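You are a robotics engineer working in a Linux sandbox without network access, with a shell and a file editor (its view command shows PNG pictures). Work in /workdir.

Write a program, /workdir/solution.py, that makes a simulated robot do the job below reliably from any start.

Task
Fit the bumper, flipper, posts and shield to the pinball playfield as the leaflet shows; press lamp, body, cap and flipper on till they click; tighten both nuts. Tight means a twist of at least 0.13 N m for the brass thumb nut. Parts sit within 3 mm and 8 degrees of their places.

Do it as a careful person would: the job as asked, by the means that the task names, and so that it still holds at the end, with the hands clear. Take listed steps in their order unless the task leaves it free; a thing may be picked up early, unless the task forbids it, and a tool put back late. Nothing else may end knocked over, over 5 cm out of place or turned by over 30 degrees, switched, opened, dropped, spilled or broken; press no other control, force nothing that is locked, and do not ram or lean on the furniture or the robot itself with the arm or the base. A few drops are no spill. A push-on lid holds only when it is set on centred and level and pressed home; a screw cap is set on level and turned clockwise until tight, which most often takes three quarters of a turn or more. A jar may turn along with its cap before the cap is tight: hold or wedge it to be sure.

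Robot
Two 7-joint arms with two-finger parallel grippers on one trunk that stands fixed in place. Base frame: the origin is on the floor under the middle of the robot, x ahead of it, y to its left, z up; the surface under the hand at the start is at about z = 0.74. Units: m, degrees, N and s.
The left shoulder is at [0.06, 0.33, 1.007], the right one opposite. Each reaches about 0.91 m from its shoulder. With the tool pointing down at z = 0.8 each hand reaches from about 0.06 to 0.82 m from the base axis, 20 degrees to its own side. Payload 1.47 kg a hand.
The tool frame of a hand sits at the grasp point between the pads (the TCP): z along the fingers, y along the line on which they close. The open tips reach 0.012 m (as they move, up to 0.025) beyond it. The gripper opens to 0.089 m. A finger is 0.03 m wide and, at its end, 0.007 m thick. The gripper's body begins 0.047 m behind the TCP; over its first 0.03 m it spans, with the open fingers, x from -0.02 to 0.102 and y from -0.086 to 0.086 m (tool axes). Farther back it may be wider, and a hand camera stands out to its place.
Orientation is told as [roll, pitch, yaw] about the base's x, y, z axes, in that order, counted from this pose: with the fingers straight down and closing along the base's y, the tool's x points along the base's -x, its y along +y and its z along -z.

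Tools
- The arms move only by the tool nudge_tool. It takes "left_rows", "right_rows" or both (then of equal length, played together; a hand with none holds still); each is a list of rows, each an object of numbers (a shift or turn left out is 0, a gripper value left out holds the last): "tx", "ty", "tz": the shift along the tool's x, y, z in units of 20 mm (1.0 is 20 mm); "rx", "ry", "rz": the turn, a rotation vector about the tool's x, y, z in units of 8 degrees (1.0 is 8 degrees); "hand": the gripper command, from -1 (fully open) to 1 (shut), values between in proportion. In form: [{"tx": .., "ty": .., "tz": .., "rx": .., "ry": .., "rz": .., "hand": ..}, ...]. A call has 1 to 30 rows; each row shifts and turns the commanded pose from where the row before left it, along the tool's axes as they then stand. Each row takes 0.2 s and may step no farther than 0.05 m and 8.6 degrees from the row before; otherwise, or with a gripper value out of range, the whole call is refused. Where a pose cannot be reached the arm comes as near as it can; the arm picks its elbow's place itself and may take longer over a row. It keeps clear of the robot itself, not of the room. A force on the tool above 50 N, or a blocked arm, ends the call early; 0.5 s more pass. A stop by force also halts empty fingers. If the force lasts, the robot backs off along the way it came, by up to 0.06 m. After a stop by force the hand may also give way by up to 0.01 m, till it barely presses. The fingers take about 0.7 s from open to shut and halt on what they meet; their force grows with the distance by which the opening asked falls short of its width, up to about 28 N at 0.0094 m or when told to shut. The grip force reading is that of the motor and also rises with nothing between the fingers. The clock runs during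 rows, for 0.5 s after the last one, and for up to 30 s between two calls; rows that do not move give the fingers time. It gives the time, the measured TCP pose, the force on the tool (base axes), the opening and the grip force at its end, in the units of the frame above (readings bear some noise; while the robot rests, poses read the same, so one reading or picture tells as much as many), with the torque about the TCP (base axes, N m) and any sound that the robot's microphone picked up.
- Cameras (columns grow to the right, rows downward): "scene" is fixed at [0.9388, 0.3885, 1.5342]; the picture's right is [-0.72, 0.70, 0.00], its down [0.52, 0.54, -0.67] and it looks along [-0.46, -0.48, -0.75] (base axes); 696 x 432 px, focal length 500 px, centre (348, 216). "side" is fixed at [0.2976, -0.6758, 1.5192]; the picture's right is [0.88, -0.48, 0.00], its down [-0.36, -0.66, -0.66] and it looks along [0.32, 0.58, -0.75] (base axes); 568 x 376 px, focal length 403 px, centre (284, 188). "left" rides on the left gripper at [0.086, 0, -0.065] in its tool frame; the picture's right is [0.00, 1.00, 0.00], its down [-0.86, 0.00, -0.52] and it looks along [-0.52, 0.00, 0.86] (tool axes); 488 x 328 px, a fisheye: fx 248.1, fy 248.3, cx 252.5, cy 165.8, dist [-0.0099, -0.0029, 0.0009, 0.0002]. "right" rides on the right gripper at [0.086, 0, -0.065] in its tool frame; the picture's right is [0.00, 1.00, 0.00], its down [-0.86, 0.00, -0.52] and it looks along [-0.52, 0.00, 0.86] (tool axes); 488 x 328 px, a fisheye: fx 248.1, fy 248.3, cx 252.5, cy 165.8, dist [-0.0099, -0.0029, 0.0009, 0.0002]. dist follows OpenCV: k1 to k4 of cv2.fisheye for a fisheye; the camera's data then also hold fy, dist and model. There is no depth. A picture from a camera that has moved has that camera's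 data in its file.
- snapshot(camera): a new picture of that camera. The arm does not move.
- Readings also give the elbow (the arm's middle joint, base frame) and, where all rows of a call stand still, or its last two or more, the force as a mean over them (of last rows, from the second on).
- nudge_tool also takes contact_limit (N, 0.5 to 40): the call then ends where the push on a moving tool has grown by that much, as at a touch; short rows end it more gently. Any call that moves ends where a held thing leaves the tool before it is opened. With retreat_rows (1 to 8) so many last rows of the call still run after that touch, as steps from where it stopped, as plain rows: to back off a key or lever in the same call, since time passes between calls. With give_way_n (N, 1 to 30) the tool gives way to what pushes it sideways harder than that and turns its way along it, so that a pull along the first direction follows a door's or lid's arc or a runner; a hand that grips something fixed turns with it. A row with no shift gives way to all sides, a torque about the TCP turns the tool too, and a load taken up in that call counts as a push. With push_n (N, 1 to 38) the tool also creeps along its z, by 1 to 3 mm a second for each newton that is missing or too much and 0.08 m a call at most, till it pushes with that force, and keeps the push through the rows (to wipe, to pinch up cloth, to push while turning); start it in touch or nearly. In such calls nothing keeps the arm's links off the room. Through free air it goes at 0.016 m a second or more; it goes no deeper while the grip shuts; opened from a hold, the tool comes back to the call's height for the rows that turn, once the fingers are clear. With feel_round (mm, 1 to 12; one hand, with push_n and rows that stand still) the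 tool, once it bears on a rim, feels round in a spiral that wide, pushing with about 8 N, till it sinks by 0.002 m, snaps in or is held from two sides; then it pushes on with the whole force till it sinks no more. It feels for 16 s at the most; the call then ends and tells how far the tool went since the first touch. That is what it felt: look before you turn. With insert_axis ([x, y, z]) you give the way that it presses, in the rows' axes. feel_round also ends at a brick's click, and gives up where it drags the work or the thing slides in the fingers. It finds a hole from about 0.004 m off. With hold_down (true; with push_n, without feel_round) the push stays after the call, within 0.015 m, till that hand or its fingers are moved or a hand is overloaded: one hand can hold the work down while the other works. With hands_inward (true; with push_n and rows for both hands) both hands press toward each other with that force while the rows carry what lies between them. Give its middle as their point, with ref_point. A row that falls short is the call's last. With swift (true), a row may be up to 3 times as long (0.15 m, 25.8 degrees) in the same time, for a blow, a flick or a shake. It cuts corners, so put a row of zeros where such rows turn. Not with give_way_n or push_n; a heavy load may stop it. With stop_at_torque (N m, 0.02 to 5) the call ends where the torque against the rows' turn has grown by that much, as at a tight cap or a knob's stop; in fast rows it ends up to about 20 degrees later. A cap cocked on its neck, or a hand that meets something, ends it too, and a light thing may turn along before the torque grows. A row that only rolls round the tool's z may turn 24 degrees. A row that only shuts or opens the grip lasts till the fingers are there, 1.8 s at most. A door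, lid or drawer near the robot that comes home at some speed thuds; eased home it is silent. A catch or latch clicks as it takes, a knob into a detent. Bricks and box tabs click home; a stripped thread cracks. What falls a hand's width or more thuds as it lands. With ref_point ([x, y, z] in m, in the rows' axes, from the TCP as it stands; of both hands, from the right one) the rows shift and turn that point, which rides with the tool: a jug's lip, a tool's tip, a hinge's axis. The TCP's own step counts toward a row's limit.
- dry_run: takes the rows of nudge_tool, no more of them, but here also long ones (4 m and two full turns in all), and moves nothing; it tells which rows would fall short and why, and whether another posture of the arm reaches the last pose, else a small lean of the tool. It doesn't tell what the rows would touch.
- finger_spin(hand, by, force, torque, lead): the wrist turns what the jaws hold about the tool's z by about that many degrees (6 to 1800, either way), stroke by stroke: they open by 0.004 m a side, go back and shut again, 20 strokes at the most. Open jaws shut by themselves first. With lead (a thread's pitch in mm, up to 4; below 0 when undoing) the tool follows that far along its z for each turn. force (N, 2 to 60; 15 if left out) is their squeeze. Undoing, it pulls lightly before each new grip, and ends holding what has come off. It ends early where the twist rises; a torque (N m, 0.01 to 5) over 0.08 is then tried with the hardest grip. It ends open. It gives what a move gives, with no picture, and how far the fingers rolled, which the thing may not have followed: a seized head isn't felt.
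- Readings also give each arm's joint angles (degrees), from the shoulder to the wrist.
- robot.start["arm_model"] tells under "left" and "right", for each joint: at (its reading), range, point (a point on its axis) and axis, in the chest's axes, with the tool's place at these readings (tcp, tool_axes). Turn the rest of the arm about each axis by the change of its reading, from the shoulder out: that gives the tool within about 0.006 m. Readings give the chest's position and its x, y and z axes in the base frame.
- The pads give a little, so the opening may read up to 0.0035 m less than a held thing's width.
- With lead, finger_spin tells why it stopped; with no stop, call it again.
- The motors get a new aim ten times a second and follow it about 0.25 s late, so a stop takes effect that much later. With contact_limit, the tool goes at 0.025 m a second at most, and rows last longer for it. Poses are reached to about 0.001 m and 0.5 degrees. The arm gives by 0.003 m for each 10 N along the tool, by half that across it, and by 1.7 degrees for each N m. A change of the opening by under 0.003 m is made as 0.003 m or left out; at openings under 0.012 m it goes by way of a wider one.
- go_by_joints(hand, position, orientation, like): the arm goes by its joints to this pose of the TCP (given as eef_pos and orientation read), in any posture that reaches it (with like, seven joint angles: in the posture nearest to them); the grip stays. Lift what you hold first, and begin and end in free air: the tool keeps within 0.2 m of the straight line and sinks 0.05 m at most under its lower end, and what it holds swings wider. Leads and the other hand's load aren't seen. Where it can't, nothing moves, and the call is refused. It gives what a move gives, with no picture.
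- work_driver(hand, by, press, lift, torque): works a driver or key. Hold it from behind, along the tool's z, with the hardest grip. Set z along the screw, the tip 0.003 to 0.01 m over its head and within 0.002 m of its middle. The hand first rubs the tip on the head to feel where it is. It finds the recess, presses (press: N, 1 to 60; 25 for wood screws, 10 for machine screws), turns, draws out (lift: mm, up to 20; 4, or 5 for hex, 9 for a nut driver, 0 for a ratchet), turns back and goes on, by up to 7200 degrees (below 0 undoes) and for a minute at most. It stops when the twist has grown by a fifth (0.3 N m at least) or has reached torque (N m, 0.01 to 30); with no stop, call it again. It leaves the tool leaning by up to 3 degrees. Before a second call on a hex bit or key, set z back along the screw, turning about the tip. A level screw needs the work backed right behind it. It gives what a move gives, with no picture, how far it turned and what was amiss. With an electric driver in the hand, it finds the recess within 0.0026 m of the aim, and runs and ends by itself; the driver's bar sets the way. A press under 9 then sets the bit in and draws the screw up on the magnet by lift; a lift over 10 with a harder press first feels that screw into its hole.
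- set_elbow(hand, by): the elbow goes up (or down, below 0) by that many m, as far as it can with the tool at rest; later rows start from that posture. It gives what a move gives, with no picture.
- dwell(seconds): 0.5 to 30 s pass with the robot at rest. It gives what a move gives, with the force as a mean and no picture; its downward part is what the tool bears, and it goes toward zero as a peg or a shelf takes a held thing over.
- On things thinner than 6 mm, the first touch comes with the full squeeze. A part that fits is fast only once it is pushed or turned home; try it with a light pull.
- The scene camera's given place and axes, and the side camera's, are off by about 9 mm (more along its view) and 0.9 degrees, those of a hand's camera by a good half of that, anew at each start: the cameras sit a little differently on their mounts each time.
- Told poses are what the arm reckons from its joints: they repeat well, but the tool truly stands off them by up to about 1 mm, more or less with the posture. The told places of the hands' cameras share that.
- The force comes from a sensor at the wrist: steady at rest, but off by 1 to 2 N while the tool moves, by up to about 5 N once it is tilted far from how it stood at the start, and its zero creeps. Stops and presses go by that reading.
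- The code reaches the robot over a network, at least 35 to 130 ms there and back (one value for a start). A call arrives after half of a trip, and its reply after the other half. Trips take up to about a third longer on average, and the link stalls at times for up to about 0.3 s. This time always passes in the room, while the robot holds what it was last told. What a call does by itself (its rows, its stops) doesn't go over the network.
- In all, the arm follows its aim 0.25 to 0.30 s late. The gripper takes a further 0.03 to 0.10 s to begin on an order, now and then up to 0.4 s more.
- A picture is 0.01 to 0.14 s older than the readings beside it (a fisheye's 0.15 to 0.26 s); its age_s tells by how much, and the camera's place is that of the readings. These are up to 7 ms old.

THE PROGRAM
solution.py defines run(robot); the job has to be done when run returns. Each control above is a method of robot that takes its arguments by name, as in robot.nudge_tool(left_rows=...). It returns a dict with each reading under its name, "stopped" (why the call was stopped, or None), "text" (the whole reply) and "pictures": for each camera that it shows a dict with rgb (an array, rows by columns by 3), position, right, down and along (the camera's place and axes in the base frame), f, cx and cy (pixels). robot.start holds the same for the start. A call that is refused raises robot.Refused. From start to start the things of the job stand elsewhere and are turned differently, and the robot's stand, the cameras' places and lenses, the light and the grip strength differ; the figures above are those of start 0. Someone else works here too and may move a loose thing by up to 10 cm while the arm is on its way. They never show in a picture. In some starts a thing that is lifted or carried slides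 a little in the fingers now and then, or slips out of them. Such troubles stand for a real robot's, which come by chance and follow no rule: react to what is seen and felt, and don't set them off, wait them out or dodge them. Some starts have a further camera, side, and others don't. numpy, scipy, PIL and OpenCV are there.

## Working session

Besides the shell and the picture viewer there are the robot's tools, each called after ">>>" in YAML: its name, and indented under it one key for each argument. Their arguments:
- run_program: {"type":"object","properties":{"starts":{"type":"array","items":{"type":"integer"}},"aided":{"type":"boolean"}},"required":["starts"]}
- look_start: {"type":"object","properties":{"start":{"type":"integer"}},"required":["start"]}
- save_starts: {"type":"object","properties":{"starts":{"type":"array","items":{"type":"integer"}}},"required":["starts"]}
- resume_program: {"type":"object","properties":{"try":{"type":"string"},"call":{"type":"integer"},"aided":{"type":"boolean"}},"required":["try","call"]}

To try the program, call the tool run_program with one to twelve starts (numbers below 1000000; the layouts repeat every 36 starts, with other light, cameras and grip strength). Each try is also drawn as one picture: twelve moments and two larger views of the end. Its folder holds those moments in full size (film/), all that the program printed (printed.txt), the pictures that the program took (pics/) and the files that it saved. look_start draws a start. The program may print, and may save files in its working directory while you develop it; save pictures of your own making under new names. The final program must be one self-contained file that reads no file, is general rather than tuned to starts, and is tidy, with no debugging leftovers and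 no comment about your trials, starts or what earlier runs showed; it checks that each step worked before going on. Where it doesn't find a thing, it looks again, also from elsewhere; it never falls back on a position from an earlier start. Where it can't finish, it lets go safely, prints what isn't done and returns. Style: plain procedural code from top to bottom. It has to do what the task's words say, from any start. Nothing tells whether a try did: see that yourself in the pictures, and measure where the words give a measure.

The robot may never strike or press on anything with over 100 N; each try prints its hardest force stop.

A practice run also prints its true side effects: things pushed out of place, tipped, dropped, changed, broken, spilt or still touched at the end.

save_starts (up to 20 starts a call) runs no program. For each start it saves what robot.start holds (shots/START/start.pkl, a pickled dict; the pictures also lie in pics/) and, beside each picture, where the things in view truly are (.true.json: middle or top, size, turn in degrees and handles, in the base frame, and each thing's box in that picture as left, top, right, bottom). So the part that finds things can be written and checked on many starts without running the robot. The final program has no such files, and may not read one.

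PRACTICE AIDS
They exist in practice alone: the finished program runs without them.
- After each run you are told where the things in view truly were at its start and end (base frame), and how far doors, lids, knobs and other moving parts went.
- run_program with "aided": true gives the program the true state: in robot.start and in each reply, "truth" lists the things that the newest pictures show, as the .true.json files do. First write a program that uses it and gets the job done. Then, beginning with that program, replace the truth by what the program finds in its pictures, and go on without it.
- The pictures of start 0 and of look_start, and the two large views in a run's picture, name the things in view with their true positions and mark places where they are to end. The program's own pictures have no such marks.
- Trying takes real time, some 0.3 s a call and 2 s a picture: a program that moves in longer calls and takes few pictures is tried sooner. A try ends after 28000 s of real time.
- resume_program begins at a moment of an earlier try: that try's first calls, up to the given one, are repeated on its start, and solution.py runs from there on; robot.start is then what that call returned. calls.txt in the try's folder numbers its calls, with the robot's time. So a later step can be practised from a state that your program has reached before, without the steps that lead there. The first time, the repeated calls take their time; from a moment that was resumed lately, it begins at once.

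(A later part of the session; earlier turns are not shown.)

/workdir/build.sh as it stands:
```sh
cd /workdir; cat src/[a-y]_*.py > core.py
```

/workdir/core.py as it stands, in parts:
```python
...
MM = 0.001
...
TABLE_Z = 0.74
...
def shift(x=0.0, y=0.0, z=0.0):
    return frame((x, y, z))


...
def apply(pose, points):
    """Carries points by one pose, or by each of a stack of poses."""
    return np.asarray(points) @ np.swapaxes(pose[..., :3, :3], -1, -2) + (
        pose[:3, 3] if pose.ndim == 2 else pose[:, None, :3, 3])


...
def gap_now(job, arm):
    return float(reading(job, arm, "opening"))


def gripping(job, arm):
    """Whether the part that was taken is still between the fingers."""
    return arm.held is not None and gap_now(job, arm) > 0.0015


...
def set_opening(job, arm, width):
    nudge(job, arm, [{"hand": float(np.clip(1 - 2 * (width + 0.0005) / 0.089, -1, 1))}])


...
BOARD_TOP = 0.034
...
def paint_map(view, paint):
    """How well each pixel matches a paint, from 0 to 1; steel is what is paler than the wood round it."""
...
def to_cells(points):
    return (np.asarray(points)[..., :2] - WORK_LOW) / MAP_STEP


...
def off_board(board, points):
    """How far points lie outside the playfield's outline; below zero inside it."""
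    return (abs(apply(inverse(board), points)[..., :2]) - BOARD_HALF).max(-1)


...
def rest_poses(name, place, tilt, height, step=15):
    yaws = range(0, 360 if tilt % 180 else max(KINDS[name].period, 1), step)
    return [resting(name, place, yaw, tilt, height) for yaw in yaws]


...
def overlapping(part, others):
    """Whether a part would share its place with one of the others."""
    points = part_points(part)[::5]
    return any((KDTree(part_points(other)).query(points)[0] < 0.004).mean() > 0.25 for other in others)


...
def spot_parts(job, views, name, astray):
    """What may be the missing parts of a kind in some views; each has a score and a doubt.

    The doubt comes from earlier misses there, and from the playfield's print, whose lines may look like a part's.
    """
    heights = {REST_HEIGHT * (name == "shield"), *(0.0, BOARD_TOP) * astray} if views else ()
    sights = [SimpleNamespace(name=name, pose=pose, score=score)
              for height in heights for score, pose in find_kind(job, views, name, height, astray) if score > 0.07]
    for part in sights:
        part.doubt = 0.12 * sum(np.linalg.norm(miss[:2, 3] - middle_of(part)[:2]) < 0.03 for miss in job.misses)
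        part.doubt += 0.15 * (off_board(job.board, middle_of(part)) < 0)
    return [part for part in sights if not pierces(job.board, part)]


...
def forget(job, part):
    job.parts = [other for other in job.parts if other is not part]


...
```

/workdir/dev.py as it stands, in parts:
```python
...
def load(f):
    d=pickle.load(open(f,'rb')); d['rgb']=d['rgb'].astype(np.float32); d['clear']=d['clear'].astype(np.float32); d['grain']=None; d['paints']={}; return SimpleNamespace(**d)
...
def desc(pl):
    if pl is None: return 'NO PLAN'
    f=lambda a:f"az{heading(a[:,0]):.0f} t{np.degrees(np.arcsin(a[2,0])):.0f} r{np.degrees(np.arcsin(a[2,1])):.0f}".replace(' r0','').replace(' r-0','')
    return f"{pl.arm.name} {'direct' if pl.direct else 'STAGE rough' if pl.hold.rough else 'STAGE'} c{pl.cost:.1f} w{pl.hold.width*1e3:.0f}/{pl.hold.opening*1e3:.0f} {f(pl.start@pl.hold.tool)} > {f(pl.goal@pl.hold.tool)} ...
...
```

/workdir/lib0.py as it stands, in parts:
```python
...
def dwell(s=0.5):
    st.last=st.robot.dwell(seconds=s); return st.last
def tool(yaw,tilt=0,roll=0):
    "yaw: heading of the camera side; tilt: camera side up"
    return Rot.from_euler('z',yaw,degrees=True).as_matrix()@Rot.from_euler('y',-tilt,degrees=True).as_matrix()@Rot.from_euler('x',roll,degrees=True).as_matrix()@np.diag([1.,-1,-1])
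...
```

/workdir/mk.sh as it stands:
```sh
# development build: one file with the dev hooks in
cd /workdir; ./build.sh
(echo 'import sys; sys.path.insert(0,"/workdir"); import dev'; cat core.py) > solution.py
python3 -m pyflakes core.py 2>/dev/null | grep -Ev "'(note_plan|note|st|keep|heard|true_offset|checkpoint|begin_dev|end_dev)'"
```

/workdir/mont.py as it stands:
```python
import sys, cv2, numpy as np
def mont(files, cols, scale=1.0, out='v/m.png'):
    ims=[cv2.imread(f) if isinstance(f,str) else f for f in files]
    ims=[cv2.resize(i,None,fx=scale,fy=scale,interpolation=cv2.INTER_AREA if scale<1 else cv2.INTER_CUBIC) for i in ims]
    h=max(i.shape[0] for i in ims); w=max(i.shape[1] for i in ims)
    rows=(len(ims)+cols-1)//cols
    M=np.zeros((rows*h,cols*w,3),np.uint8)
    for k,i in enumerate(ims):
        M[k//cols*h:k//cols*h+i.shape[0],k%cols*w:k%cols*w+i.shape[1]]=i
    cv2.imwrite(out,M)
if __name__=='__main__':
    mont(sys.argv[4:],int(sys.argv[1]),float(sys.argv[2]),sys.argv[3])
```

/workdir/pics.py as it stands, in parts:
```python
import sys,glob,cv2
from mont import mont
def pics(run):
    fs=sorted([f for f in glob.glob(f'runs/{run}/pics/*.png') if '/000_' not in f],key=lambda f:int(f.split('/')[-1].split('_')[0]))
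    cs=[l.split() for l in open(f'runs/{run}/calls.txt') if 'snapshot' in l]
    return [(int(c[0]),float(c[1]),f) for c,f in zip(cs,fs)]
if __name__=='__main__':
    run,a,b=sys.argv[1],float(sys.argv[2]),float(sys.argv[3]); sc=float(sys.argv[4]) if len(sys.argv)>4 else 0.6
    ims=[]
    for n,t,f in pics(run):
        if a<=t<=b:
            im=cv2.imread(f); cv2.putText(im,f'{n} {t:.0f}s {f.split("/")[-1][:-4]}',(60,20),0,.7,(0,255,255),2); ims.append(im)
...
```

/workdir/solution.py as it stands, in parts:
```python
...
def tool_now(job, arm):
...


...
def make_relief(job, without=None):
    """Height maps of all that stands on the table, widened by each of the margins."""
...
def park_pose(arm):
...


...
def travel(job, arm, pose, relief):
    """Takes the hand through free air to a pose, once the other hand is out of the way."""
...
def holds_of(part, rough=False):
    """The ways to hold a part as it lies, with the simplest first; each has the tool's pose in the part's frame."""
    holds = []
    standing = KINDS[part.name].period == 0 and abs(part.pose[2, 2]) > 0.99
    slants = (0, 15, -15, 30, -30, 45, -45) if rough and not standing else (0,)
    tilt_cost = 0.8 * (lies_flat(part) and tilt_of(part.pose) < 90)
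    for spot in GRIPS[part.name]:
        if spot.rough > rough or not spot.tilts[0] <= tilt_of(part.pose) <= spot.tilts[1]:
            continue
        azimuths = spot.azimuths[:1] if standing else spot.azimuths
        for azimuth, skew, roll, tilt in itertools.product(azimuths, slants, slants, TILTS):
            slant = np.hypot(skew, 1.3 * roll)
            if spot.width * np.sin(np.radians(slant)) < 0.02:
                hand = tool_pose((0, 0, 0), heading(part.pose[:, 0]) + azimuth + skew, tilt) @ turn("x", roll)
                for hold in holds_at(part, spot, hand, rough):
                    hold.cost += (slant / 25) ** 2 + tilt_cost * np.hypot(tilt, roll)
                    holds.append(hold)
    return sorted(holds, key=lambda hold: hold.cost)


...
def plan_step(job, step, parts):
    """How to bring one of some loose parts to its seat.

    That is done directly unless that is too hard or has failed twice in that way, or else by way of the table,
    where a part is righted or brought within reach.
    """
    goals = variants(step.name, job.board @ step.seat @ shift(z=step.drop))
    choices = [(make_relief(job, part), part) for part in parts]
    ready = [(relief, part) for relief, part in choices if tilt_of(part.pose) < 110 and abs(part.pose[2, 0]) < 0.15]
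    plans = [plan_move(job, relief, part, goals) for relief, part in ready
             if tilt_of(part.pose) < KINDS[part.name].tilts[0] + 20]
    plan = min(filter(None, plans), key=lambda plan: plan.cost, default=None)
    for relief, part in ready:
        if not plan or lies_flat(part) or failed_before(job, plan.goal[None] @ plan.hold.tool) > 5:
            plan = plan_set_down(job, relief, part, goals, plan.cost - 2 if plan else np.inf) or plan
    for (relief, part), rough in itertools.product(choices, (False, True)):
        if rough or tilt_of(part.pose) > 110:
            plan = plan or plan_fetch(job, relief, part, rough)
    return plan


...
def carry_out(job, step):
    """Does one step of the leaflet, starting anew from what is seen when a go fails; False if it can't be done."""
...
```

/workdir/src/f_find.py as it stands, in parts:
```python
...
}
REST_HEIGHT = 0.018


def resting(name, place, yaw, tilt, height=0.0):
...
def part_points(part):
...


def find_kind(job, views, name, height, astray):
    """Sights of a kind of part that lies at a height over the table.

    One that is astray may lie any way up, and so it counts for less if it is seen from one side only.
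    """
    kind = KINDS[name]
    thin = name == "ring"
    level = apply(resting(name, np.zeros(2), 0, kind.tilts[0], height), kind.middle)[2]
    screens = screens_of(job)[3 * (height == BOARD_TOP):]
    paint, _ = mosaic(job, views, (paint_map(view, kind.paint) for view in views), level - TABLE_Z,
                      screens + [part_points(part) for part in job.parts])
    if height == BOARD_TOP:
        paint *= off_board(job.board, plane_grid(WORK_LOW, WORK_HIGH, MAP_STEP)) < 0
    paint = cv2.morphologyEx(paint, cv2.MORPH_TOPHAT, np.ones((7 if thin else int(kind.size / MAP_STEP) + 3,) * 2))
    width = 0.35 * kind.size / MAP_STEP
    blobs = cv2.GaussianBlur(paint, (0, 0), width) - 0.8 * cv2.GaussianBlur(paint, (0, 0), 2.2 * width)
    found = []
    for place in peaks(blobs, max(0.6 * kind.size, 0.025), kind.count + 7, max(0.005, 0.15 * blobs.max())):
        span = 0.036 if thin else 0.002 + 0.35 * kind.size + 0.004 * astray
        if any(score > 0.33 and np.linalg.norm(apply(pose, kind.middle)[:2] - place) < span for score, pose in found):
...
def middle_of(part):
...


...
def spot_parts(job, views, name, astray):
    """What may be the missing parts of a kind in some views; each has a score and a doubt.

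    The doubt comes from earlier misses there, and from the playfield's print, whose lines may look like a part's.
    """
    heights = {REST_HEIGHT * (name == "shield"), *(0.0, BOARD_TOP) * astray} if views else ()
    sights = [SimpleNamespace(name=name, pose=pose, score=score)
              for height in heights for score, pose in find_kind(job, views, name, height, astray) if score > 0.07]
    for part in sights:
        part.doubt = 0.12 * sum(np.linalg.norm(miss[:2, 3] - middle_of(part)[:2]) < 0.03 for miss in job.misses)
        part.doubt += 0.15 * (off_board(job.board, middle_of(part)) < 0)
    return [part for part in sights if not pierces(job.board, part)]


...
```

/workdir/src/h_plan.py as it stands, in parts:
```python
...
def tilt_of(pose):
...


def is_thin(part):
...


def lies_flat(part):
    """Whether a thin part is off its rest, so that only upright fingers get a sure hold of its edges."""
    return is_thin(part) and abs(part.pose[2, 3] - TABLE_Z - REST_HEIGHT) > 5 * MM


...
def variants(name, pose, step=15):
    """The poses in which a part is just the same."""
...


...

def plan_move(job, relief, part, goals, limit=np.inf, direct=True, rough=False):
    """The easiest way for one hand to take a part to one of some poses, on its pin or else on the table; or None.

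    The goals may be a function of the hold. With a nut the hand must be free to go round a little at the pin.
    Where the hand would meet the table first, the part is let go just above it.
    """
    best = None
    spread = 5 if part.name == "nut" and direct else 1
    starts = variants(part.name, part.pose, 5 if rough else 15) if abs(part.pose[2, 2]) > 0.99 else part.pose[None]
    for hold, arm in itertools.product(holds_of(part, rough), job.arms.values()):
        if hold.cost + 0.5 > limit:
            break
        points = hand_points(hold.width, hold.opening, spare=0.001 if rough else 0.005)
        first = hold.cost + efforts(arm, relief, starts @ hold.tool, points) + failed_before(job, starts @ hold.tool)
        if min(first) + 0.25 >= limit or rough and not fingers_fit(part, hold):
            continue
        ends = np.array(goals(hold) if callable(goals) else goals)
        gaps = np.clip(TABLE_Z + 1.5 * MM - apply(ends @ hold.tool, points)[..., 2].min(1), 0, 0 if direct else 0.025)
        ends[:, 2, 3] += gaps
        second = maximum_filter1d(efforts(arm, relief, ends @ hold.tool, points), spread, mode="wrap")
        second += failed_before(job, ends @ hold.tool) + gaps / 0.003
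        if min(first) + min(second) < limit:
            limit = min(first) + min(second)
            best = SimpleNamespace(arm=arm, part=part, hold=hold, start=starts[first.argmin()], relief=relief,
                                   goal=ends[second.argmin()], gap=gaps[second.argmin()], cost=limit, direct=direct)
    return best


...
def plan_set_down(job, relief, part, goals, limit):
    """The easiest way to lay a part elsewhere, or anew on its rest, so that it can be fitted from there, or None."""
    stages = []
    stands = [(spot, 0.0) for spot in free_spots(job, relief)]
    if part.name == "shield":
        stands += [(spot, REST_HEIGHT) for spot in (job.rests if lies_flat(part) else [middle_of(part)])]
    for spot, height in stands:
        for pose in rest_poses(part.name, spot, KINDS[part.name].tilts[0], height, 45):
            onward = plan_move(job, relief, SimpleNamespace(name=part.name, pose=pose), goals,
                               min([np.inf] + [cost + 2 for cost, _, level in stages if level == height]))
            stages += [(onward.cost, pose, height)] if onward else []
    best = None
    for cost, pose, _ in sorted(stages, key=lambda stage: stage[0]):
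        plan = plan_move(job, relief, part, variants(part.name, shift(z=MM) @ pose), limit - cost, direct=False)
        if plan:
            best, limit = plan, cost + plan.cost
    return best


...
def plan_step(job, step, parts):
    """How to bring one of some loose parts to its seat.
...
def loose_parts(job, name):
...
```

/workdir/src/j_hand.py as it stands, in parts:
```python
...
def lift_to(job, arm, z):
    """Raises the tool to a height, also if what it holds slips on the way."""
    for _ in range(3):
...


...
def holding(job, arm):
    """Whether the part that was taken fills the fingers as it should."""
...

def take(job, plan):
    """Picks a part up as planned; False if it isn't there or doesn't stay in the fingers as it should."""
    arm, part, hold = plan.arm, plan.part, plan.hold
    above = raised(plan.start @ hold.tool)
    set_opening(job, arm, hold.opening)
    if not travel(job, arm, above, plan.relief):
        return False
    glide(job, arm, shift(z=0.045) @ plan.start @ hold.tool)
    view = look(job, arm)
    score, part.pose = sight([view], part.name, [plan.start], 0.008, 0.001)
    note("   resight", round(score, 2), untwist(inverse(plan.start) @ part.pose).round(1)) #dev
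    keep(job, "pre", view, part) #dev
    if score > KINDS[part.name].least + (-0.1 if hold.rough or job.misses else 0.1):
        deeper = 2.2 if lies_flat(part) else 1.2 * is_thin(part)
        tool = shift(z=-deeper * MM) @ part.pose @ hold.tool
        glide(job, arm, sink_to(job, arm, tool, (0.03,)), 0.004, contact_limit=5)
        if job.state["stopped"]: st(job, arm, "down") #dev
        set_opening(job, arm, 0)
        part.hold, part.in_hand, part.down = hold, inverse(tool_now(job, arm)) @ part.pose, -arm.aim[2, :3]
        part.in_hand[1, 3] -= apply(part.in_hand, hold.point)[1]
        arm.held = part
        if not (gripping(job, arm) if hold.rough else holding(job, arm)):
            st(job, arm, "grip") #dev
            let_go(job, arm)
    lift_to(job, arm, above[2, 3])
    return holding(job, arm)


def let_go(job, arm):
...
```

```bash
cd /workdir && grep -n -A4 '"flipper"' src/e_shapes.py; grep -n "_MM =" src/*.py; sed -n '/^def make_relief/,/^def forearm/p' src/g_room.py; ls runs/041_start249/*.pk; ls runs/041_start249 | grep -E "close|shield" | head -30 | tr '\n' ' '; python3 pics.py 041_start249 955 1000 0.6
```

```text
78:    "flipper": joined(
79-        loft(rounded_outline(((0, 0), (58, 0)), (10.5, 5), 2.5), "white", (None, 0), (0, 0), (0, 3.2),
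80-             "red", (1.4, 4.2), (2, 6), (2, 12.4), (1.4, 14.2), (0, 15.2),
81-             "white", (0, 19.8), (-0.6, 21.4), (-2, 22), (None, 22)),
82-        lathe(14, "dark", (2.9, -0.1), (3.4, -0.1), "white", (3.9, -0.1))),
src/c_board.py:8:BUMPER_MM = (-72, 20)
src/c_board.py:9:DOTS_MM = ((0, 58), (6, 28), (12, -2))
src/c_board.py:10:STUDS_MM = ((58, 58), (102, 18), (108, 62))
src/c_board.py:11:SHAFT_MM, FLIPPER_TIP_MM = (88, -34), (37.8, -63)
src/e_shapes.py:5:HOLES_MM = np.array(STUDS_MM) - np.mean(STUDS_MM, 0)
src/g_room.py:5:MARGINS_MM = (1, 2, 4, 7, 12, 20)
def make_relief(job, without=None):
    """Height maps of all that stands on the table, widened by each of the margins."""
    clouds = [part_points(part) for part in job.parts if part is not without]
    clouds += [apply(job.board, plane_grid(-BOARD_HALF, BOARD_HALF + MM, 2 * MM)), apply(job.board, PINS.points)]
    slope = plane_grid((-0.003, -0.2115), (0.2, 0.212), 3 * MM)
    slope[..., 2] = np.interp(slope[..., 0], (-0.003, 0.128), (0.002, 0.27))
    clouds += [apply(leaflet, slope) for leaflet in job.leaflets]
    points = np.vstack([cloud.reshape(-1, 3) for cloud in clouds] + [job.clutter])
    size = np.int32(np.round((WORK_HIGH - WORK_LOW) / MM))
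    heights = np.full(size[::-1], TABLE_Z, np.float32)
    cells = np.clip(np.int32(np.round((points[:, :2] - WORK_LOW) / MM)), 0, size - 1)
    np.maximum.at(heights, (cells[:, 1], cells[:, 0]), points[:, 2])
    x, y = (WORK_LOW[i] + MM * np.arange(size[i]) for i in (0, 1))
    heights[np.ix_(abs(y - job.board[1, 3]) > PATCH_HALF + 0.06, x > 0.4)] = 1.04
    relief = [cv2.morphologyEx(heights, cv2.MORPH_CLOSE, np.ones((5, 5)))]
    for step in np.diff((0,) + MARGINS_MM):
        relief.append(cv2.dilate(relief[-1], disc(step)))
    return relief[1:]


def margin(relief, points):
    """For each of some point sets the sideways room, in millimetres, by which it clears the relief."""
    points = np.float32(points)
    cells = np.clip(np.int32((points[..., :2] - WORK_LOW) / MM + 0.5), 0, np.array(relief[0].shape[::-1]) - 1)
    sets, near = np.nonzero(points[..., 2] < relief[-1][cells[..., 1], cells[..., 0]] + MM)
    room = np.full(len(points), MARGINS_MM[-1])
    for heights, narrower in reversed(list(zip(relief, (0,) + MARGINS_MM))):
        room[sets[points[sets, near, 2] < heights[cells[sets, near, 1], cells[sets, near, 0]] + MM]] = narrower
    return room


@functools.cache
def hand_points(*openings, spare=0.005):
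    """Points on the fingers at some openings and, with room to spare, on the hand and its wrist."""
    points = [box_points(*box, step) for opening in openings
              for box, step in zip(hand_boxes(opening), 2 * (0.004, 0.007, 0.01, 0.015))]
    points += [box_points(low - spare, high + spare, 0.016) for low, high in hand_boxes(0)[8:]]
    return np.vstack(points + [box_points((-0.05, -0.06, -0.3), (0.05, 0.06, -0.19), 0.025)])


def forearm_points(arm, joints):
runs/041_start249/job_080.pk
runs/041_start249/job_101.pk
runs/041_start249/job_122.pk
runs/041_start249/job_147.pk
runs/041_start249/job_244.pk
runs/041_start249/job_289.pk
runs/041_start249/job_315.pk
runs/041_start249/job_367.pk
runs/041_start249/job_388.pk
runs/041_start249/job_409.pk
runs/041_start249/job_430.pk
runs/041_start249/job_685.pk
runs/041_start249/job_843.pk
runs/041_start249/mid_1313.pk
runs/041_start249/mid_1434.pk
runs/041_start249/mid_147.pk
runs/041_start249/mid_1557.pk
runs/041_start249/mid_1679.pk
runs/041_start249/mid_1807.pk
runs/041_start249/mid_181.pk
runs/041_start249/mid_1930.pk
runs/041_start249/mid_2050.pk
runs/041_start249/mid_2184.pk
runs/041_start249/mid_2310.pk
runs/041_start249/mid_2433.pk
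runs/041_start249/mid_430.pk
runs/041_start249/mid_439.pk
runs/041_start249/mid_478.pk
runs/041_start249/mid_525.pk
021__close.pkl 022__close.pkl 034__close.pkl 036__close.pkl 039__close.pkl 041__close.pkl 064__close.pkl 065__close.pkl 066__close.pkl 067__close.pkl 068__close.pkl 069__close.pkl 070_shield_pre.pkl 071__close.pkl 072__close.pkl 073_shield_pre.pkl 074__close.pkl 075__close.pkl 076_shield_pre.pkl 077_shield_hov.pkl 078__close.pkl 079__close.pkl 080__close.pkl 081__close.pkl 082__close.pkl 083__close.pkl 092__close.pkl 093__close.pkl 094__close.pkl 095__close.pkl 1
```

View /workdir/v/m.png

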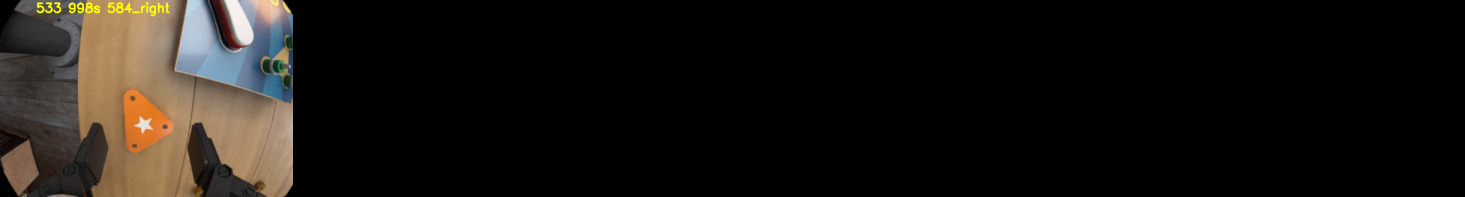

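```bash
cd /workdir && python3 pics.py 041_start249 1005 1040 0.6
```

```text
4
```

View /workdir/v/m.png

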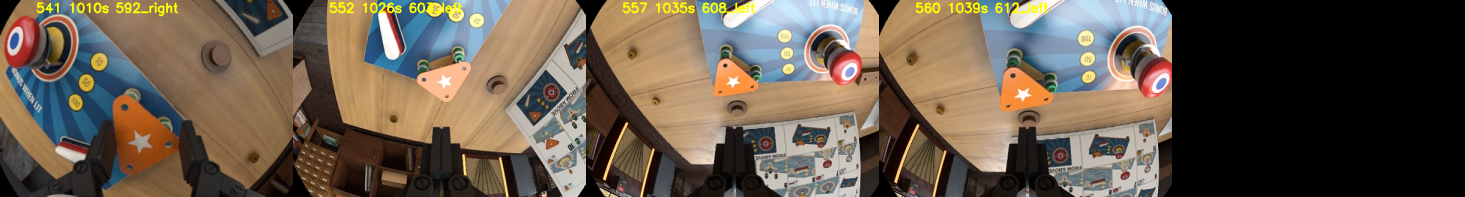

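```bash
cd /workdir && rm -rf v/src3 && cp -r src v/src3 && cat ed.py && cat > e13.py <<'E'
def rep(f,a,b):
    s=open('src/'+f).read(); assert s.count(a)==1,(f,a,s.count(a)); open('src/'+f,'w').write(s.replace(a,b))
rep('f_find.py','REST_HEIGHT = 0.018\n','REST_HEIGHT = 0.018\nPERCH_HEIGHT = BOARD_TOP + 0.024  # the tops of the fitted flipper and posts\n')
rep('f_find.py','''[3 * (height == BOARD_TOP):]''','''[3 * (height >= BOARD_TOP):]''')
rep('f_find.py','''                      screens + [part_points(part) for part in job.parts])
    if height == BOARD_TOP:''','''                      screens + [part_points(part) for part in job.parts if height < PERCH_HEIGHT])
    if height >= BOARD_TOP:''')
rep('f_find.py','''    heights = {REST_HEIGHT * (name == "shield"), *(0.0, BOARD_TOP) * astray} if views else ()
    sights = [SimpleNamespace(name=name, pose=pose, score=score)
              for height in heights for score, pose in find_kind(job, views, name, height, astray) if score > 0.07]
''','''    heights = (REST_HEIGHT, 0.0, BOARD_TOP, PERCH_HEIGHT) if name == "shield" else (0.0, BOARD_TOP)
    sights = [SimpleNamespace(name=name, pose=pose, score=score) for height in heights[:None if astray else 1] if views
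              for score, pose in find_kind(job, views, name, height, astray) if score > 0.07]
''')
rep('h_plan.py','''    """Whether a thin part is off its rest, so that only upright fingers get a sure hold of its edges."""
    return is_thin(part) and abs(part.pose[2, 3] - TABLE_Z - REST_HEIGHT) > 5 * MM
''','''    """Whether a thin part is on the table or the playfield, where only upright fingers get a sure hold of it."""
    return is_thin(part) and (lies_at(part, 0.0) or lies_at(part, BOARD_TOP))
''')
rep('h_plan.py','''def lies_flat(part):''','''def lies_at(part, height):
    return abs(part.pose[2, 3] - TABLE_Z - height) < 6 * MM


def lies_flat(part):''')
rep('h_plan.py','''direct=True, rough=False):
    """The easiest way for one hand''','''direct=True, rough=False, extra=0.0):
    """The easiest way for one hand''')
rep('h_plan.py','''    The goals may be a function of the hold. With a nut the hand must be free to go round a little at the pin.
    Where the hand would meet the table first, the part is let go just above it.
''','''    The goals may be a function of the hold, and may cost extra. With a nut the hand must be free to go round
    a little at the pin. Where the hand would meet the table first, the part is let go just above it.
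''')
rep('h_plan.py','''+ gaps / 0.003
''','''+ gaps / 0.003 + extra
''')
rep('h_plan.py','''    """The easiest way to lay a part elsewhere, or anew on its rest, so that it can be fitted from there, or None."""
''','''    """The easiest way to lay a part elsewhere so that it can be fitted from there, or None.

    The shield is easier to take from its rest or from the top of the flipper, and may be brought there roughly held.
    """
''')
rep('h_plan.py','''(job.rests if lies_flat(part) else [middle_of(part)])]
''','''([middle_of(part)] if lies_at(part, REST_HEIGHT) else job.rests)]
        stands += [(apply(step.part.pose, (0.005, 0, 0)), PERCH_HEIGHT) for step in job.steps if step.name == "flipper"]
''')
rep('h_plan.py','''            stages += [(onward.cost, pose, height)] if onward else []
    best = None
    for cost, pose, _ in sorted(stages, key=lambda stage: stage[0]):
        plan = plan_move(job, relief, part, variants(part.name, shift(z=MM) @ pose), limit - cost, direct=False)
        if plan:
            best, limit = plan, cost + plan.cost
    return best
''','''            stages += [(onward.cost, end, height) for end in variants(part.name, shift(z=MM) @ pose) if onward]
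    if not stages:
        return None
    costs, ends, _ = map(np.array, zip(*stages))
    ways = (plan_move(job, relief, part, ends, limit - min(costs), False, rough, costs - min(costs))
            for rough in (False, True)[:1 + (part.name == "shield")])
    return next(filter(None, ways), None)
''')
rep('j_hand.py','''    """Picks a part up as planned; False if it isn't there or doesn't stay in the fingers as it should."""
    arm, part, hold = plan.arm, plan.part, plan.hold
''','''    """Picks a part up as planned; False if it isn't there or doesn't stay in the fingers as it should.

    Wide open fingers reach farther down as they close, so they are told to shut fully only off the table.
    """
    arm, part, hold = plan.arm, plan.part, plan.hold
    narrowest = (hold.width - 0.012) * (hold.width > 0.05)
''')
rep('j_hand.py','''        set_opening(job, arm, 0)
        part.hold,''','''        set_opening(job, arm, narrowest)
        part.hold,''')
rep('j_hand.py','''        if not (gripping(job, arm) if hold.rough else holding(job, arm)):''','''        if not (gap_now(job, arm) > narrowest + 0.0015 if hold.rough else holding(job, arm)):''')
rep('j_hand.py','''    lift_to(job, arm, above[2, 3])
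    return holding''','''    lift_to(job, arm, above[2, 3])
    if narrowest and arm.held:
        set_opening(job, arm, 0)
    return holding''')
E
python3 e13.py && ./build.sh; cat > t79.py <<'E'
from dev import *
builtins.note=lambda *a:print(*a); builtins.true_offset=lambda *a:''; builtins.keep=lambda *a,**k:None
R='runs/041_start249/'
for n in (478,525):
    job=SimpleNamespace(**pickle.load(open(R+f'mid_{n}.pk','rb'))); step=job.steps[10]; job.misses=[]
    t=time.time(); pl=plan_step(job,step,loose_parts(job,'shield')); print(n,desc(pl),pl and pl.goal[:3,3].round(3),round(time.time()-t))
forget(job,loose_parts(job,'shield')[0])
for fs in (('078','079'),('080','081')):
    views=[load(R+f+'__close.pkl') for f in fs]; views=[v[0] if isinstance(v,tuple) else v for v in views]
    t=time.time(); S=sorted(spot_parts(job,views,'shield',True),key=lambda p:-p.score)
    print([(round(p.score,2),middle_of(p).round(3),round(tilt_of(p.pose))) for p in S[:3]],round(time.time()-t))
job.parts.append(S[0]); t=time.time(); pl=plan_step(job,step,[S[0]]); print(S[0].pose[2,:3].round(2),desc(pl),pl and pl.goal[:3,3].round(3),round(time.time()-t))
E
sed -n 1,9p dev.py; python3 t79.py
```

```text
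def sub(p,a,b,new):
    "replaces from the text a up to (not including) b; b None = to the end"
    p='/workdir/src/'+p+'.py'; s=open(p).read(); assert s.count(a)==1,(a,s.count(a)); i=s.index(a); j=len(s) if b is None else s.index(b,i+len(a))
    open(p,'w').write(s[:i]+new+s[j:])
def rep(p,a,new,n=1):
    p='/workdir/src/'+p+'.py'; s=open(p).read(); assert s.count(a)==n,(a,s.count(a)); open(p,'w').write(s.replace(a,new))
import sys,pickle,time
sys.path.insert(0,'/workdir')
from core import *
np.set_printoptions(precision=3,suppress=True,linewidth=200)
def save(name,view,/,**k):
    d=dict(vars(view)); d['rgb']=view.rgb.astype(np.uint8); d['clear']=view.clear.astype(np.uint8); d['grain']=None; d['paints']={}; d.update(k)
    pickle.dump(d,open(name+'.pkl','wb'))
def load(f):
    d=pickle.load(open(f,'rb')); d['rgb']=d['rgb'].astype(np.float32); d['clear']=d['clear'].astype(np.float32); d['grain']=None; d['paints']={}; return SimpleNamespace(**d)
478 left STAGE rough c6.4 w68/88 az-12 t45 > az-68 t45 tilt 0>0 [0.643 0.018 0.799] 27
525 right STAGE c2.3 w56/70 az106 t-0 > az3 t0 tilt 0>0 [0.643 0.018 0.799] 25
[(np.float64(0.67), array([0.733, 0.014, 0.81 ]), 14), (np.float64(0.34), array([0.74 , 0.009, 0.792]), 171), (np.float64(0.32), array([0.741, 0.008, 0.791]), 170)] 72
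[(np.float64(0.7), array([0.733, 0.014, 0.81 ]), 14), (np.float64(0.24), array([0.749, 0.002, 0.774]), 180), (np.float64(0.23), array([0.757, 0.003, 0.774]), 180)] 68
[0.25 0.02 0.97] right STAGE rough c1.2 w56/70 az42 t20 > az12 t20 tilt 14>14 [ 0.758 -0.095  0.751] 0
```

```bash
cd /workdir && python3 - <<'E'
from ed import *
rep('h_plan','''                    hold.cost += (slant / 25) ** 2 + tilt_cost * np.hypot(tilt, roll)
''','''                    hold.cost += (slant / 25) ** 2 + tilt_cost * np.hypot(tilt, roll)
                    hold.cost += 20 * abs(hold.tool[2, 1]) * (part.name == "shield")
''')
rep('h_plan','''    ready = [(relief, part) for relief, part in choices if tilt_of(part.pose) < 110 and abs(part.pose[2, 0]) < 0.15]
''','''    ready = [(relief, part) for relief, part in choices
             if tilt_of(part.pose) < 110 and (abs(part.pose[2, 0]) < 0.15 or part.name == "shield")]
''')
E
cat > rs.sh <<'E'
# resume driver: run pickle call step-index [code]
cd /workdir; sh mk.sh
cat >> solution.py <<F


def run(robot):
    import pickle
    job = SimpleNamespace(**pickle.load(open('/workdir/runs/$1/$2.pk', 'rb')))
    job.robot = dev.Tap(robot); job.robot.n = $3; job.state = {**robot.start, **job.robot.dwell(seconds=0.5)}
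    for arm in job.arms.values(): arm.aim = tool_now(job, arm); arm.held = None
    $5
    print(carry_out(job, job.steps[$4]))
    for arm in job.arms.values(): travel(job, arm, park_pose(arm), make_relief(job))
F
E
sh rs.sh 041_start249 mid_478 478 10; tail -9 solution.py
```

```text
def run(robot):
    import pickle
    job = SimpleNamespace(**pickle.load(open('/workdir/runs/041_start249/mid_478.pk', 'rb')))
    job.robot = dev.Tap(robot); job.robot.n = 478; job.state = {**robot.start, **job.robot.dwell(seconds=0.5)}
    for arm in job.arms.values(): arm.aim = tool_now(job, arm); arm.held = None
    
    print(carry_out(job, job.steps[10]))
    for arm in job.arms.values(): travel(job, arm, park_pose(arm), make_relief(job))
```

>>> resume_program:
  try: "041_start249"
  call: 478
  aided: true

```text
start 249: the program ran to its end; ended at 1280 s after 139 calls; force stops 0; side effects: none; picture: runs/047_start249/film.png
truly, at the start (base frame, m): pinball playfield piece middle [0.698, 0.113, 0.775], turned -79.0 degrees; skirt spring middle [0.803, 0.41, 0.744], turned -48.0 degrees; yellow bumper skirt middle [0.476, 0.385, 0.748], turned -150.0 degrees; kicker ring middle [0.544, 0.187, 0.753], turned 102.0 degrees; green star post middle [0.55, 0.123, 0.752], turned -11.0 degrees; green star post middle [0.547, -0.09, 0.752], turned 49.0 degrees; green star post middle [0.58, 0.047, 0.752], turned -15.0 degrees; orange slingshot shield middle [0.853, 0.026, 0.759], turned -80.0 degrees; orange bumper lamp middle [0.821, 0.25, 0.746], turned -107.0 degrees; white bumper body middle [0.516, 0.063, 0.755], turned -165.0 degrees; red bumper cap middle [0.556, 0.289, 0.75], turned -99.0 degrees; flipper bat middle [0.633, -0.104, 0.751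], turned 53.0 degrees; brass thumb nut middle [0.699, -0.191, 0.746], turned 25.0 degrees; brass thumb nut middle [0.831, -0.179, 0.746], turned -125.0 degrees
truly, at the end (base frame, m): pinball playfield piece middle [0.674, 0.104, 0.775], turned -86.0 degrees; skirt spring middle [0.689, 0.177, 0.778], turned -89.0 degrees; yellow bumper skirt middle [0.689, 0.177, 0.785], turned -177.0 degrees; kicker ring middle [0.687, 0.177, 0.782], turned 94.0 degrees; green star post middle [0.743, 0.001, 0.786], turned 84.0 degrees; green star post middle [0.736, 0.05, 0.786], turned 67.0 degrees; green star post middle [0.7, 0.003, 0.786], turned -32.0 degrees; orange slingshot shield middle [0.646, 0.028, 0.799], turned -138.0 degrees; orange bumper lamp middle [0.689, 0.177, 0.812], turned 53.0 degrees; white bumper body middle [0.689, 0.177, 0.811], turned -159.0 degrees; red bumper cap middle [0.689, 0.177, 0.83], turned -125.0 degrees; flipper bat middle [0.632, 0.035, 0.787], turned -84.0 degrees; brass thumb nut middle [0.699, -0.191, 0.746], turned 25.0 degrees; brass thumb nut middle [0.831, -0.179, 0.746], turned -125.0 degrees; red player middle [0.453, 0.704, 0.75], turned -79.0 degrees; cracked player middle [0.555, 0.602, 0.75], turned -79.0 degrees
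False
```

```bash
cd /workdir && sed -E 's/ +/ /g' runs/047_start249/log.txt | cut -c1-150 | grep -v board | head -40; sh rs.sh 041_start249 mid_525 525 10
```

```text
shield left STAGE rough c6.4 w68/88 az-12 t45 > az-68 t45 tilt 0>0 t 822.0 n 479
 resight 0.84 [ 0.1 -0.1 0.1 -0. -0. 0. ]
 set down [ 83. -36.3 23.3] F [-1.5 0.5 1.9] op 0.072 ['touch']
 doubt shield 0.11 [ 0.625 -0.009 0.774] 180
 doubt shield 0.09 [0.657 0.042 0.774] 180
 doubt shield 0.07 [0.721 0.462 0.74 ] 180
 doubt shield 0.22 [0.664 0.008 0.774] 180
 doubt shield 0.31 [ 0.646 -0.002 0.774] 180
 doubt shield 0.13 [0.735 0.425 0.758] 180
 doubt shield 0.07 [0.757 0.379 0.74 ] 180
 doubt shield 0.07 [0.754 0.344 0.758] 180
 doubt shield 0.19 [0.736 0.423 0.74 ] 180
 doubt shield 0.17 [0.734 0.43 0.758] 180
 doubt shield 0.19 [0.736 0.423 0.74 ] 180
 doubt shield 0.17 [0.738 0.411 0.758] 180
 doubt shield 0.19 [0.736 0.423 0.74 ] 180
 doubt shield 0.17 [0.738 0.411 0.758] 180
 doubt shield 0.09 [0.724 0.225 0.774] 180
 doubt shield 0.2 [ 0.611 -0.064 0.758] 180
 doubt shield 0.17 [ 0.599 -0.104 0.74 ] 180
 doubt shield 0.2 [ 0.611 -0.064 0.758] 180
 doubt shield 0.19 [0.736 0.423 0.74 ] 180
```

>>> resume_program:
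  try: "041_start249"
  call: 525
  aided: true

```text
start 249: the program ran to its end; ended at 1408 s after 135 calls; force stops 0; side effects: none; picture: runs/048_start249/film.png
truly, at the start (base frame, m): pinball playfield piece middle [0.698, 0.113, 0.775], turned -79.0 degrees; skirt spring middle [0.803, 0.41, 0.744], turned -48.0 degrees; yellow bumper skirt middle [0.476, 0.385, 0.748], turned -150.0 degrees; kicker ring middle [0.544, 0.187, 0.753], turned 102.0 degrees; green star post middle [0.55, 0.123, 0.752], turned -11.0 degrees; green star post middle [0.547, -0.09, 0.752], turned 49.0 degrees; green star post middle [0.58, 0.047, 0.752], turned -15.0 degrees; orange slingshot shield middle [0.853, 0.026, 0.759], turned -80.0 degrees; orange bumper lamp middle [0.821, 0.25, 0.746], turned -107.0 degrees; white bumper body middle [0.516, 0.063, 0.755], turned -165.0 degrees; red bumper cap middle [0.556, 0.289, 0.75], turned -99.0 degrees; flipper bat middle [0.633, -0.104, 0.751], turned 53.0 degrees; brass thumb nut middle [0.699, -0.191, 0.746], turned 25.0 degrees; brass thumb nut middle [0.831, -0.179, 0.746], turned -125.0 degrees
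truly, at the end (base frame, m): pinball playfield piece middle [0.674, 0.104, 0.775], turned -86.0 degrees; yellow bumper skirt middle [0.689, 0.177, 0.785], turned -177.0 degrees; kicker ring middle [0.687, 0.177, 0.782], turned 94.0 degrees; green star post middle [0.743, 0.001, 0.786], turned 84.0 degrees; green star post middle [0.736, 0.05, 0.786], turned 67.0 degrees; green star post middle [0.7, 0.003, 0.786], turned -32.0 degrees; orange slingshot shield middle [0.643, 0.027, 0.799], turned -135.0 degrees; white bumper body middle [0.689, 0.177, 0.811], turned -159.0 degrees; red bumper cap middle [0.689, 0.177, 0.83], turned -125.0 degrees; flipper bat middle [0.633, 0.035, 0.787], turned -84.0 degrees; brass thumb nut middle [0.699, -0.191, 0.746], turned 25.0 degrees; brass thumb nut middle [0.831, -0.179, 0.746], turned -125.0 degrees; red player middle [0.453, 0.704, 0.75], turned -79.0 degrees; cracked player middle [0.555, 0.602, 0.75], turned -79.0 degrees
False
```

```bash
cd /workdir && sed -E 's/ +/ /g' runs/048_start249/log.txt | cut -c1-150 | grep -v board | head -40; sh rs.sh 041_start249 mid_525 557 10 'forget(job, loose_parts(job, "shield")[0]); find_again(job, "shield", [np.array((0.72, 0.02, 0.76))])'
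```

```text
shield right STAGE c2.3 w56/70 az106 t-0 > az3 t0 tilt 0>0 t 955.9 n 526
 resight 0.78 [-2.6 -4.9 0. -0. 0. 5.5]
 set down [ 83.1 -36. 23.3] F [ 0.1 0.2 -0.3] op 0.0559 ['touch']
 doubt shield 0.05 [0.76 0.406 0.74 ] 180
 doubt shield 0.05 [0.737 0.424 0.758] 180
 doubt shield 0.17 [0.735 0.425 0.74 ] 180
 doubt shield 0.16 [0.734 0.43 0.758] 180
 doubt shield 0.24 [0.649 0.049 0.774] 180
 doubt shield 0.24 [ 0.638 -0.002 0.774] 180
 doubt shield 0.12 [0.621 0.013 0.774] 180
 doubt shield 0.1 [ 0.681 -0.005 0.774] 180
 doubt shield 0.04 [0.691 0.449 0.74 ] 180
 doubt shield 0.12 [0.621 0.013 0.774] 180
 doubt shield 0.19 [0.735 0.429 0.74 ] 180
 doubt shield 0.17 [0.734 0.429 0.758] 180
 doubt shield 0.19 [0.735 0.429 0.74 ] 180
 doubt shield 0.17 [0.734 0.429 0.758] 180
 doubt shield 0.08 [0.724 0.224 0.774] 180
 doubt shield 0.19 [ 0.61 -0.064 0.758] 180
 doubt shield 0.19 [ 0.602 -0.104 0.74 ] 180
 doubt shield 0.19 [ 0.61 -0.064 0.758] 180
 doubt shield 0.19 [0.735 0.429 0.74 ] 180
```

>>> resume_program:
  try: "041_start249"
  call: 557
  aided: true

```text
start 249: the program ran to its end; ended at 1857 s after 242 calls; force stops 0; side effects: pop shield on the floor; picture: runs/049_start249/film.png
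truly, at the start (base frame, m): pinball playfield piece middle [0.698, 0.113, 0.775], turned -79.0 degrees; skirt spring middle [0.803, 0.41, 0.744], turned -48.0 degrees; yellow bumper skirt middle [0.476, 0.385, 0.748], turned -150.0 degrees; kicker ring middle [0.544, 0.187, 0.753], turned 102.0 degrees; green star post middle [0.55, 0.123, 0.752], turned -11.0 degrees; green star post middle [0.547, -0.09, 0.752], turned 49.0 degrees; green star post middle [0.58, 0.047, 0.752], turned -15.0 degrees; orange slingshot shield middle [0.853, 0.026, 0.759], turned -80.0 degrees; orange bumper lamp middle [0.821, 0.25, 0.746], turned -107.0 degrees; white bumper body middle [0.516, 0.063, 0.755], turned -165.0 degrees; red bumper cap middle [0.556, 0.289, 0.75], turned -99.0 degrees; flipper bat middle [0.633, -0.104, 0.751], turned 53.0 degrees; brass thumb nut middle [0.699, -0.191, 0.746], turned 25.0 degrees; brass thumb nut middle [0.831, -0.179, 0.746], turned -125.0 degrees
truly, at the end (base frame, m): pinball playfield piece middle [0.674, 0.104, 0.775], turned -86.0 degrees; yellow bumper skirt middle [0.689, 0.177, 0.785], turned -177.0 degrees; kicker ring middle [0.687, 0.177, 0.782], turned 94.0 degrees; green star post middle [0.743, 0.001, 0.786], turned 84.0 degrees; green star post middle [0.736, 0.05, 0.786], turned 67.0 degrees; green star post middle [0.7, 0.003, 0.786], turned -32.0 degrees; orange slingshot shield middle [0.942, -0.748, 0.001], turned -83.0 degrees; white bumper body middle [0.689, 0.177, 0.811], turned -159.0 degrees; red bumper cap middle [0.689, 0.177, 0.83], turned -125.0 degrees; flipper bat middle [0.633, 0.035, 0.787], turned -84.0 degrees; brass thumb nut middle [0.699, -0.191, 0.746], turned 25.0 degrees; brass thumb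 nut middle [0.831, -0.179, 0.746], turned -125.0 degrees; red player middle [0.453, 0.704, 0.75], turned -79.0 degrees; cracked player middle [0.555, 0.602, 0.75], turned -79.0 degrees
False
```

```bash
cd /workdir && sed -E 's/ +/ /g' runs/049_start249/log.txt | cut -c1-150 | grep -v board | head -40; cp v/clean3.py solution.py
```

```text
 doubt shield 0.05 [0.804 0.367 0.74 ] 180
 doubt shield 0.04 [0.783 0.338 0.758] 180
 doubt shield 0.23 [0.748 0.359 0.758] 180
 doubt shield 0.19 [0.748 0.355 0.74 ] 180
 doubt shield 0.1 [ 0.614 -0.183 0.758] 180
 doubt shield 0.1 [ 0.611 -0.179 0.74 ] 180
 doubt shield 0.21 [ 0.512 -0.139 0.74 ] 180
 doubt shield 0.19 [ 0.528 -0.146 0.758] 180
 doubt shield 0.21 [ 0.512 -0.139 0.74 ] 180
 doubt shield 0.21 [ 0.531 -0.188 0.758] 180
 doubt shield 0.21 [ 0.512 -0.139 0.74 ] 180
 doubt shield 0.21 [ 0.531 -0.188 0.758] 180
 doubt shield 0.23 [0.748 0.359 0.758] 180
 doubt shield 0.21 [ 0.512 -0.139 0.74 ] 180
 !! 638 ['heard: thud', 'stopped (right hand): the held thing left the tool; the commanded pose is now the measured one']
 doubt shield 0.09 [0.607 0.198 0.777] 0
 doubt shield 0.09 [0.724 0.225 0.774] 180
 doubt shield 0.06 [0.413 0.582 0.758] 180
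 doubt shield 0.05 [0.386 0.615 0.74 ] 180
 doubt shield 0.07 [0.751 0.357 0.74 ] 180
 doubt shield 0.06 [0.753 0.344 0.758] 180
 doubt shield 0.23 [0.748 0.359 0.758] 180
 doubt shield 0.21 [ 0.512 -0.139 0.74 ] 180
 doubt shield 0.11 [0.753 0.344 0.758] 180
 doubt shield 0.1 [0.735 0.427 0.758] 180
 doubt shield 0.18 [0.736 0.421 0.758] 180
 doubt shield 0.17 [0.738 0.417 0.74 ] 180
 doubt shield 0.18 [0.735 0.429 0.74 ] 180
 doubt shield 0.18 [0.736 0.421 0.758] 180
 doubt shield 0.18 [0.735 0.429 0.74 ] 180
 doubt shield 0.18 [0.736 0.421 0.758] 180
 doubt shield 0.18 [0.735 0.429 0.74 ] 180
 doubt shield 0.18 [0.736 0.421 0.758] 180
 doubt shield 0.12 [0.748 0.358 0.758] 180
 doubt shield 0.12 [0.75 0.356 0.74 ] 180
 doubt shield 0.17 [0.734 0.428 0.758] 180
 doubt shield 0.16 [0.747 0.364 0.74 ] 180
 doubt shield 0.17 [0.734 0.428 0.758] 180
 doubt shield 0.17 [0.738 0.416 0.74 ] 180
 doubt shield 0.17 [0.734 0.428 0.758] 180
```

```bash
cd /workdir && cmp solution.py v/clean3.py; ls runs/047_start249/*close* runs/048_start249/*close* | tr '\n' ' '; cat > t80.py <<'E'
from dev import *
import core
builtins.note=lambda *a:print(*a); builtins.true_offset=lambda *a:''; builtins.keep=lambda *a,**k:None
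job=SimpleNamespace(**pickle.load(open('runs/041_start249/mid_525.pk','rb'))); job.misses=[]
forget(job,loose_parts(job,'shield')[0]); ims=[]
_p=core.peaks
def pk(values,*a):
    r=_p(values,*a); print('  peaks',np.round(r,3).tolist(),round(float(values.max()),3))
    c=np.int32(to_cells(np.array((0.66,0.06)))); im=values[c[1]-55:c[1]+55,c[0]-55:c[0]+55]
    ims.append(cv2.resize(np.dstack([np.uint8(np.clip(im/ (values.max()+1e-9)*255,0,255))]*3),(488,328))); return r
core.peaks=pk
for R in ('047','048'):
    views=[load(f) for f in sorted(glob.glob(f'runs/{R}_start249/*close.pkl'))[:2]]
    for v in views: ims+=[np.uint8(v.rgb[...,::-1]).copy(),np.dstack([np.uint8(255*paint_map(v,'orange'))]*3)]
    print([(round(s,2),p[:3,3].round(3)) for s,p in find_kind(job,views,'shield',PERCH_HEIGHT,True)])
mont(ims,5,0.6)
E
python3 t80.py
```

```text
runs/047_start249/071__close.pkl runs/047_start249/072__close.pkl runs/047_start249/073__close.pkl runs/047_start249/074__close.pkl runs/047_start249/083__close.pkl runs/047_start249/084__close.pkl runs/047_start249/085__close.pkl runs/047_start249/086__close.pkl runs/047_start249/087__close.pkl runs/047_start249/088__close.pkl runs/047_start249/097__close.pkl runs/047_start249/098__close.pkl runs/048_start249/077__close.pkl runs/048_start249/078__close.pkl runs/048_start249/079__close.pkl runs/048_start249/080__close.pkl runs/048_start249/089__close.pkl runs/048_start249/090__close.pkl runs/048_start249/091__close.pkl runs/048_start249/092__close.pkl runs/048_start249/093__close.pkl runs/048_start249/094__close.pkl runs/048_start249/103__close.pkl runs/048_start249/104__close.pkl   peaks [[0.639, 0.023], [0.672, 0.026], [0.642, -0.01], [0.606, 0.026], [0.642, 0.056]] 0.31
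[(np.float64(0.56), array([0.646, 0.019, 0.798]))]
  peaks [[0.642, 0.017], [0.672, 0.032], [0.609, 0.02], [0.639, -0.016], [0.702, 0.047], [0.639, 0.05], [0.672, -0.004], [0.633, 0.149]] 0.408
[(np.float64(0.72), array([0.643, 0.018, 0.798]))]
```

View /workdir/v/m.png

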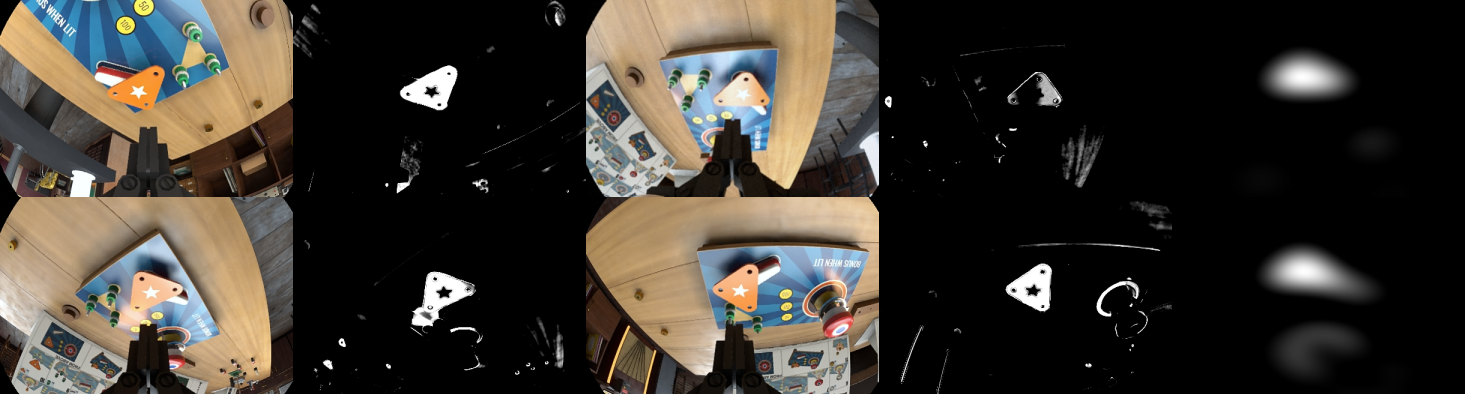

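```bash
cd /workdir && cat > t81.py <<'E'
from dev import *
builtins.note=lambda *a:print(*a); builtins.true_offset=lambda *a:''; builtins.keep=lambda *a,**k:None
job=SimpleNamespace(**pickle.load(open('runs/041_start249/mid_525.pk','rb'))); job.misses=[]
forget(job,loose_parts(job,'shield')[0])
print([overlapping(SimpleNamespace(name='shield',pose=p),job.parts) for p in rest_poses('shield',np.array((0.643,0.018)),0,PERCH_HEIGHT,90)])
E
python3 t81.py; python3 - <<'E'
from ed import *
rep('f_find','''    """Whether a part would share its place with one of the others."""
    points = part_points(part)[::5]
    return any((KDTree(part_points(other)).query(points)[0] < 0.004).mean() > 0.25 for other in others)
''','''    """Whether a part would share its place with one of the others, rather than lie on top of it."""
    points = part_points(part)[::5]
    return any((KDTree(other).query(points)[0] < 0.004).mean() > 0.25 for other in map(part_points, others)
               if other[:, 2].max() > points[:, 2].min() + 2 * MM)
''')
rep('f_find','''        part.doubt += 0.15 * (off_board(job.board, middle_of(part)) < 0)
''','''        if part_points(part)[:, 2].min() < job.board[2, 3] + 0.015:
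            part.doubt += 0.15 * (off_board(job.board, middle_of(part)) < 0)
''')
E
./build.sh; python3 t81.py; sh rs.sh 041_start249 mid_478 478 10
```

```text
[True, True, True, True]
[False, False, False, False]
```

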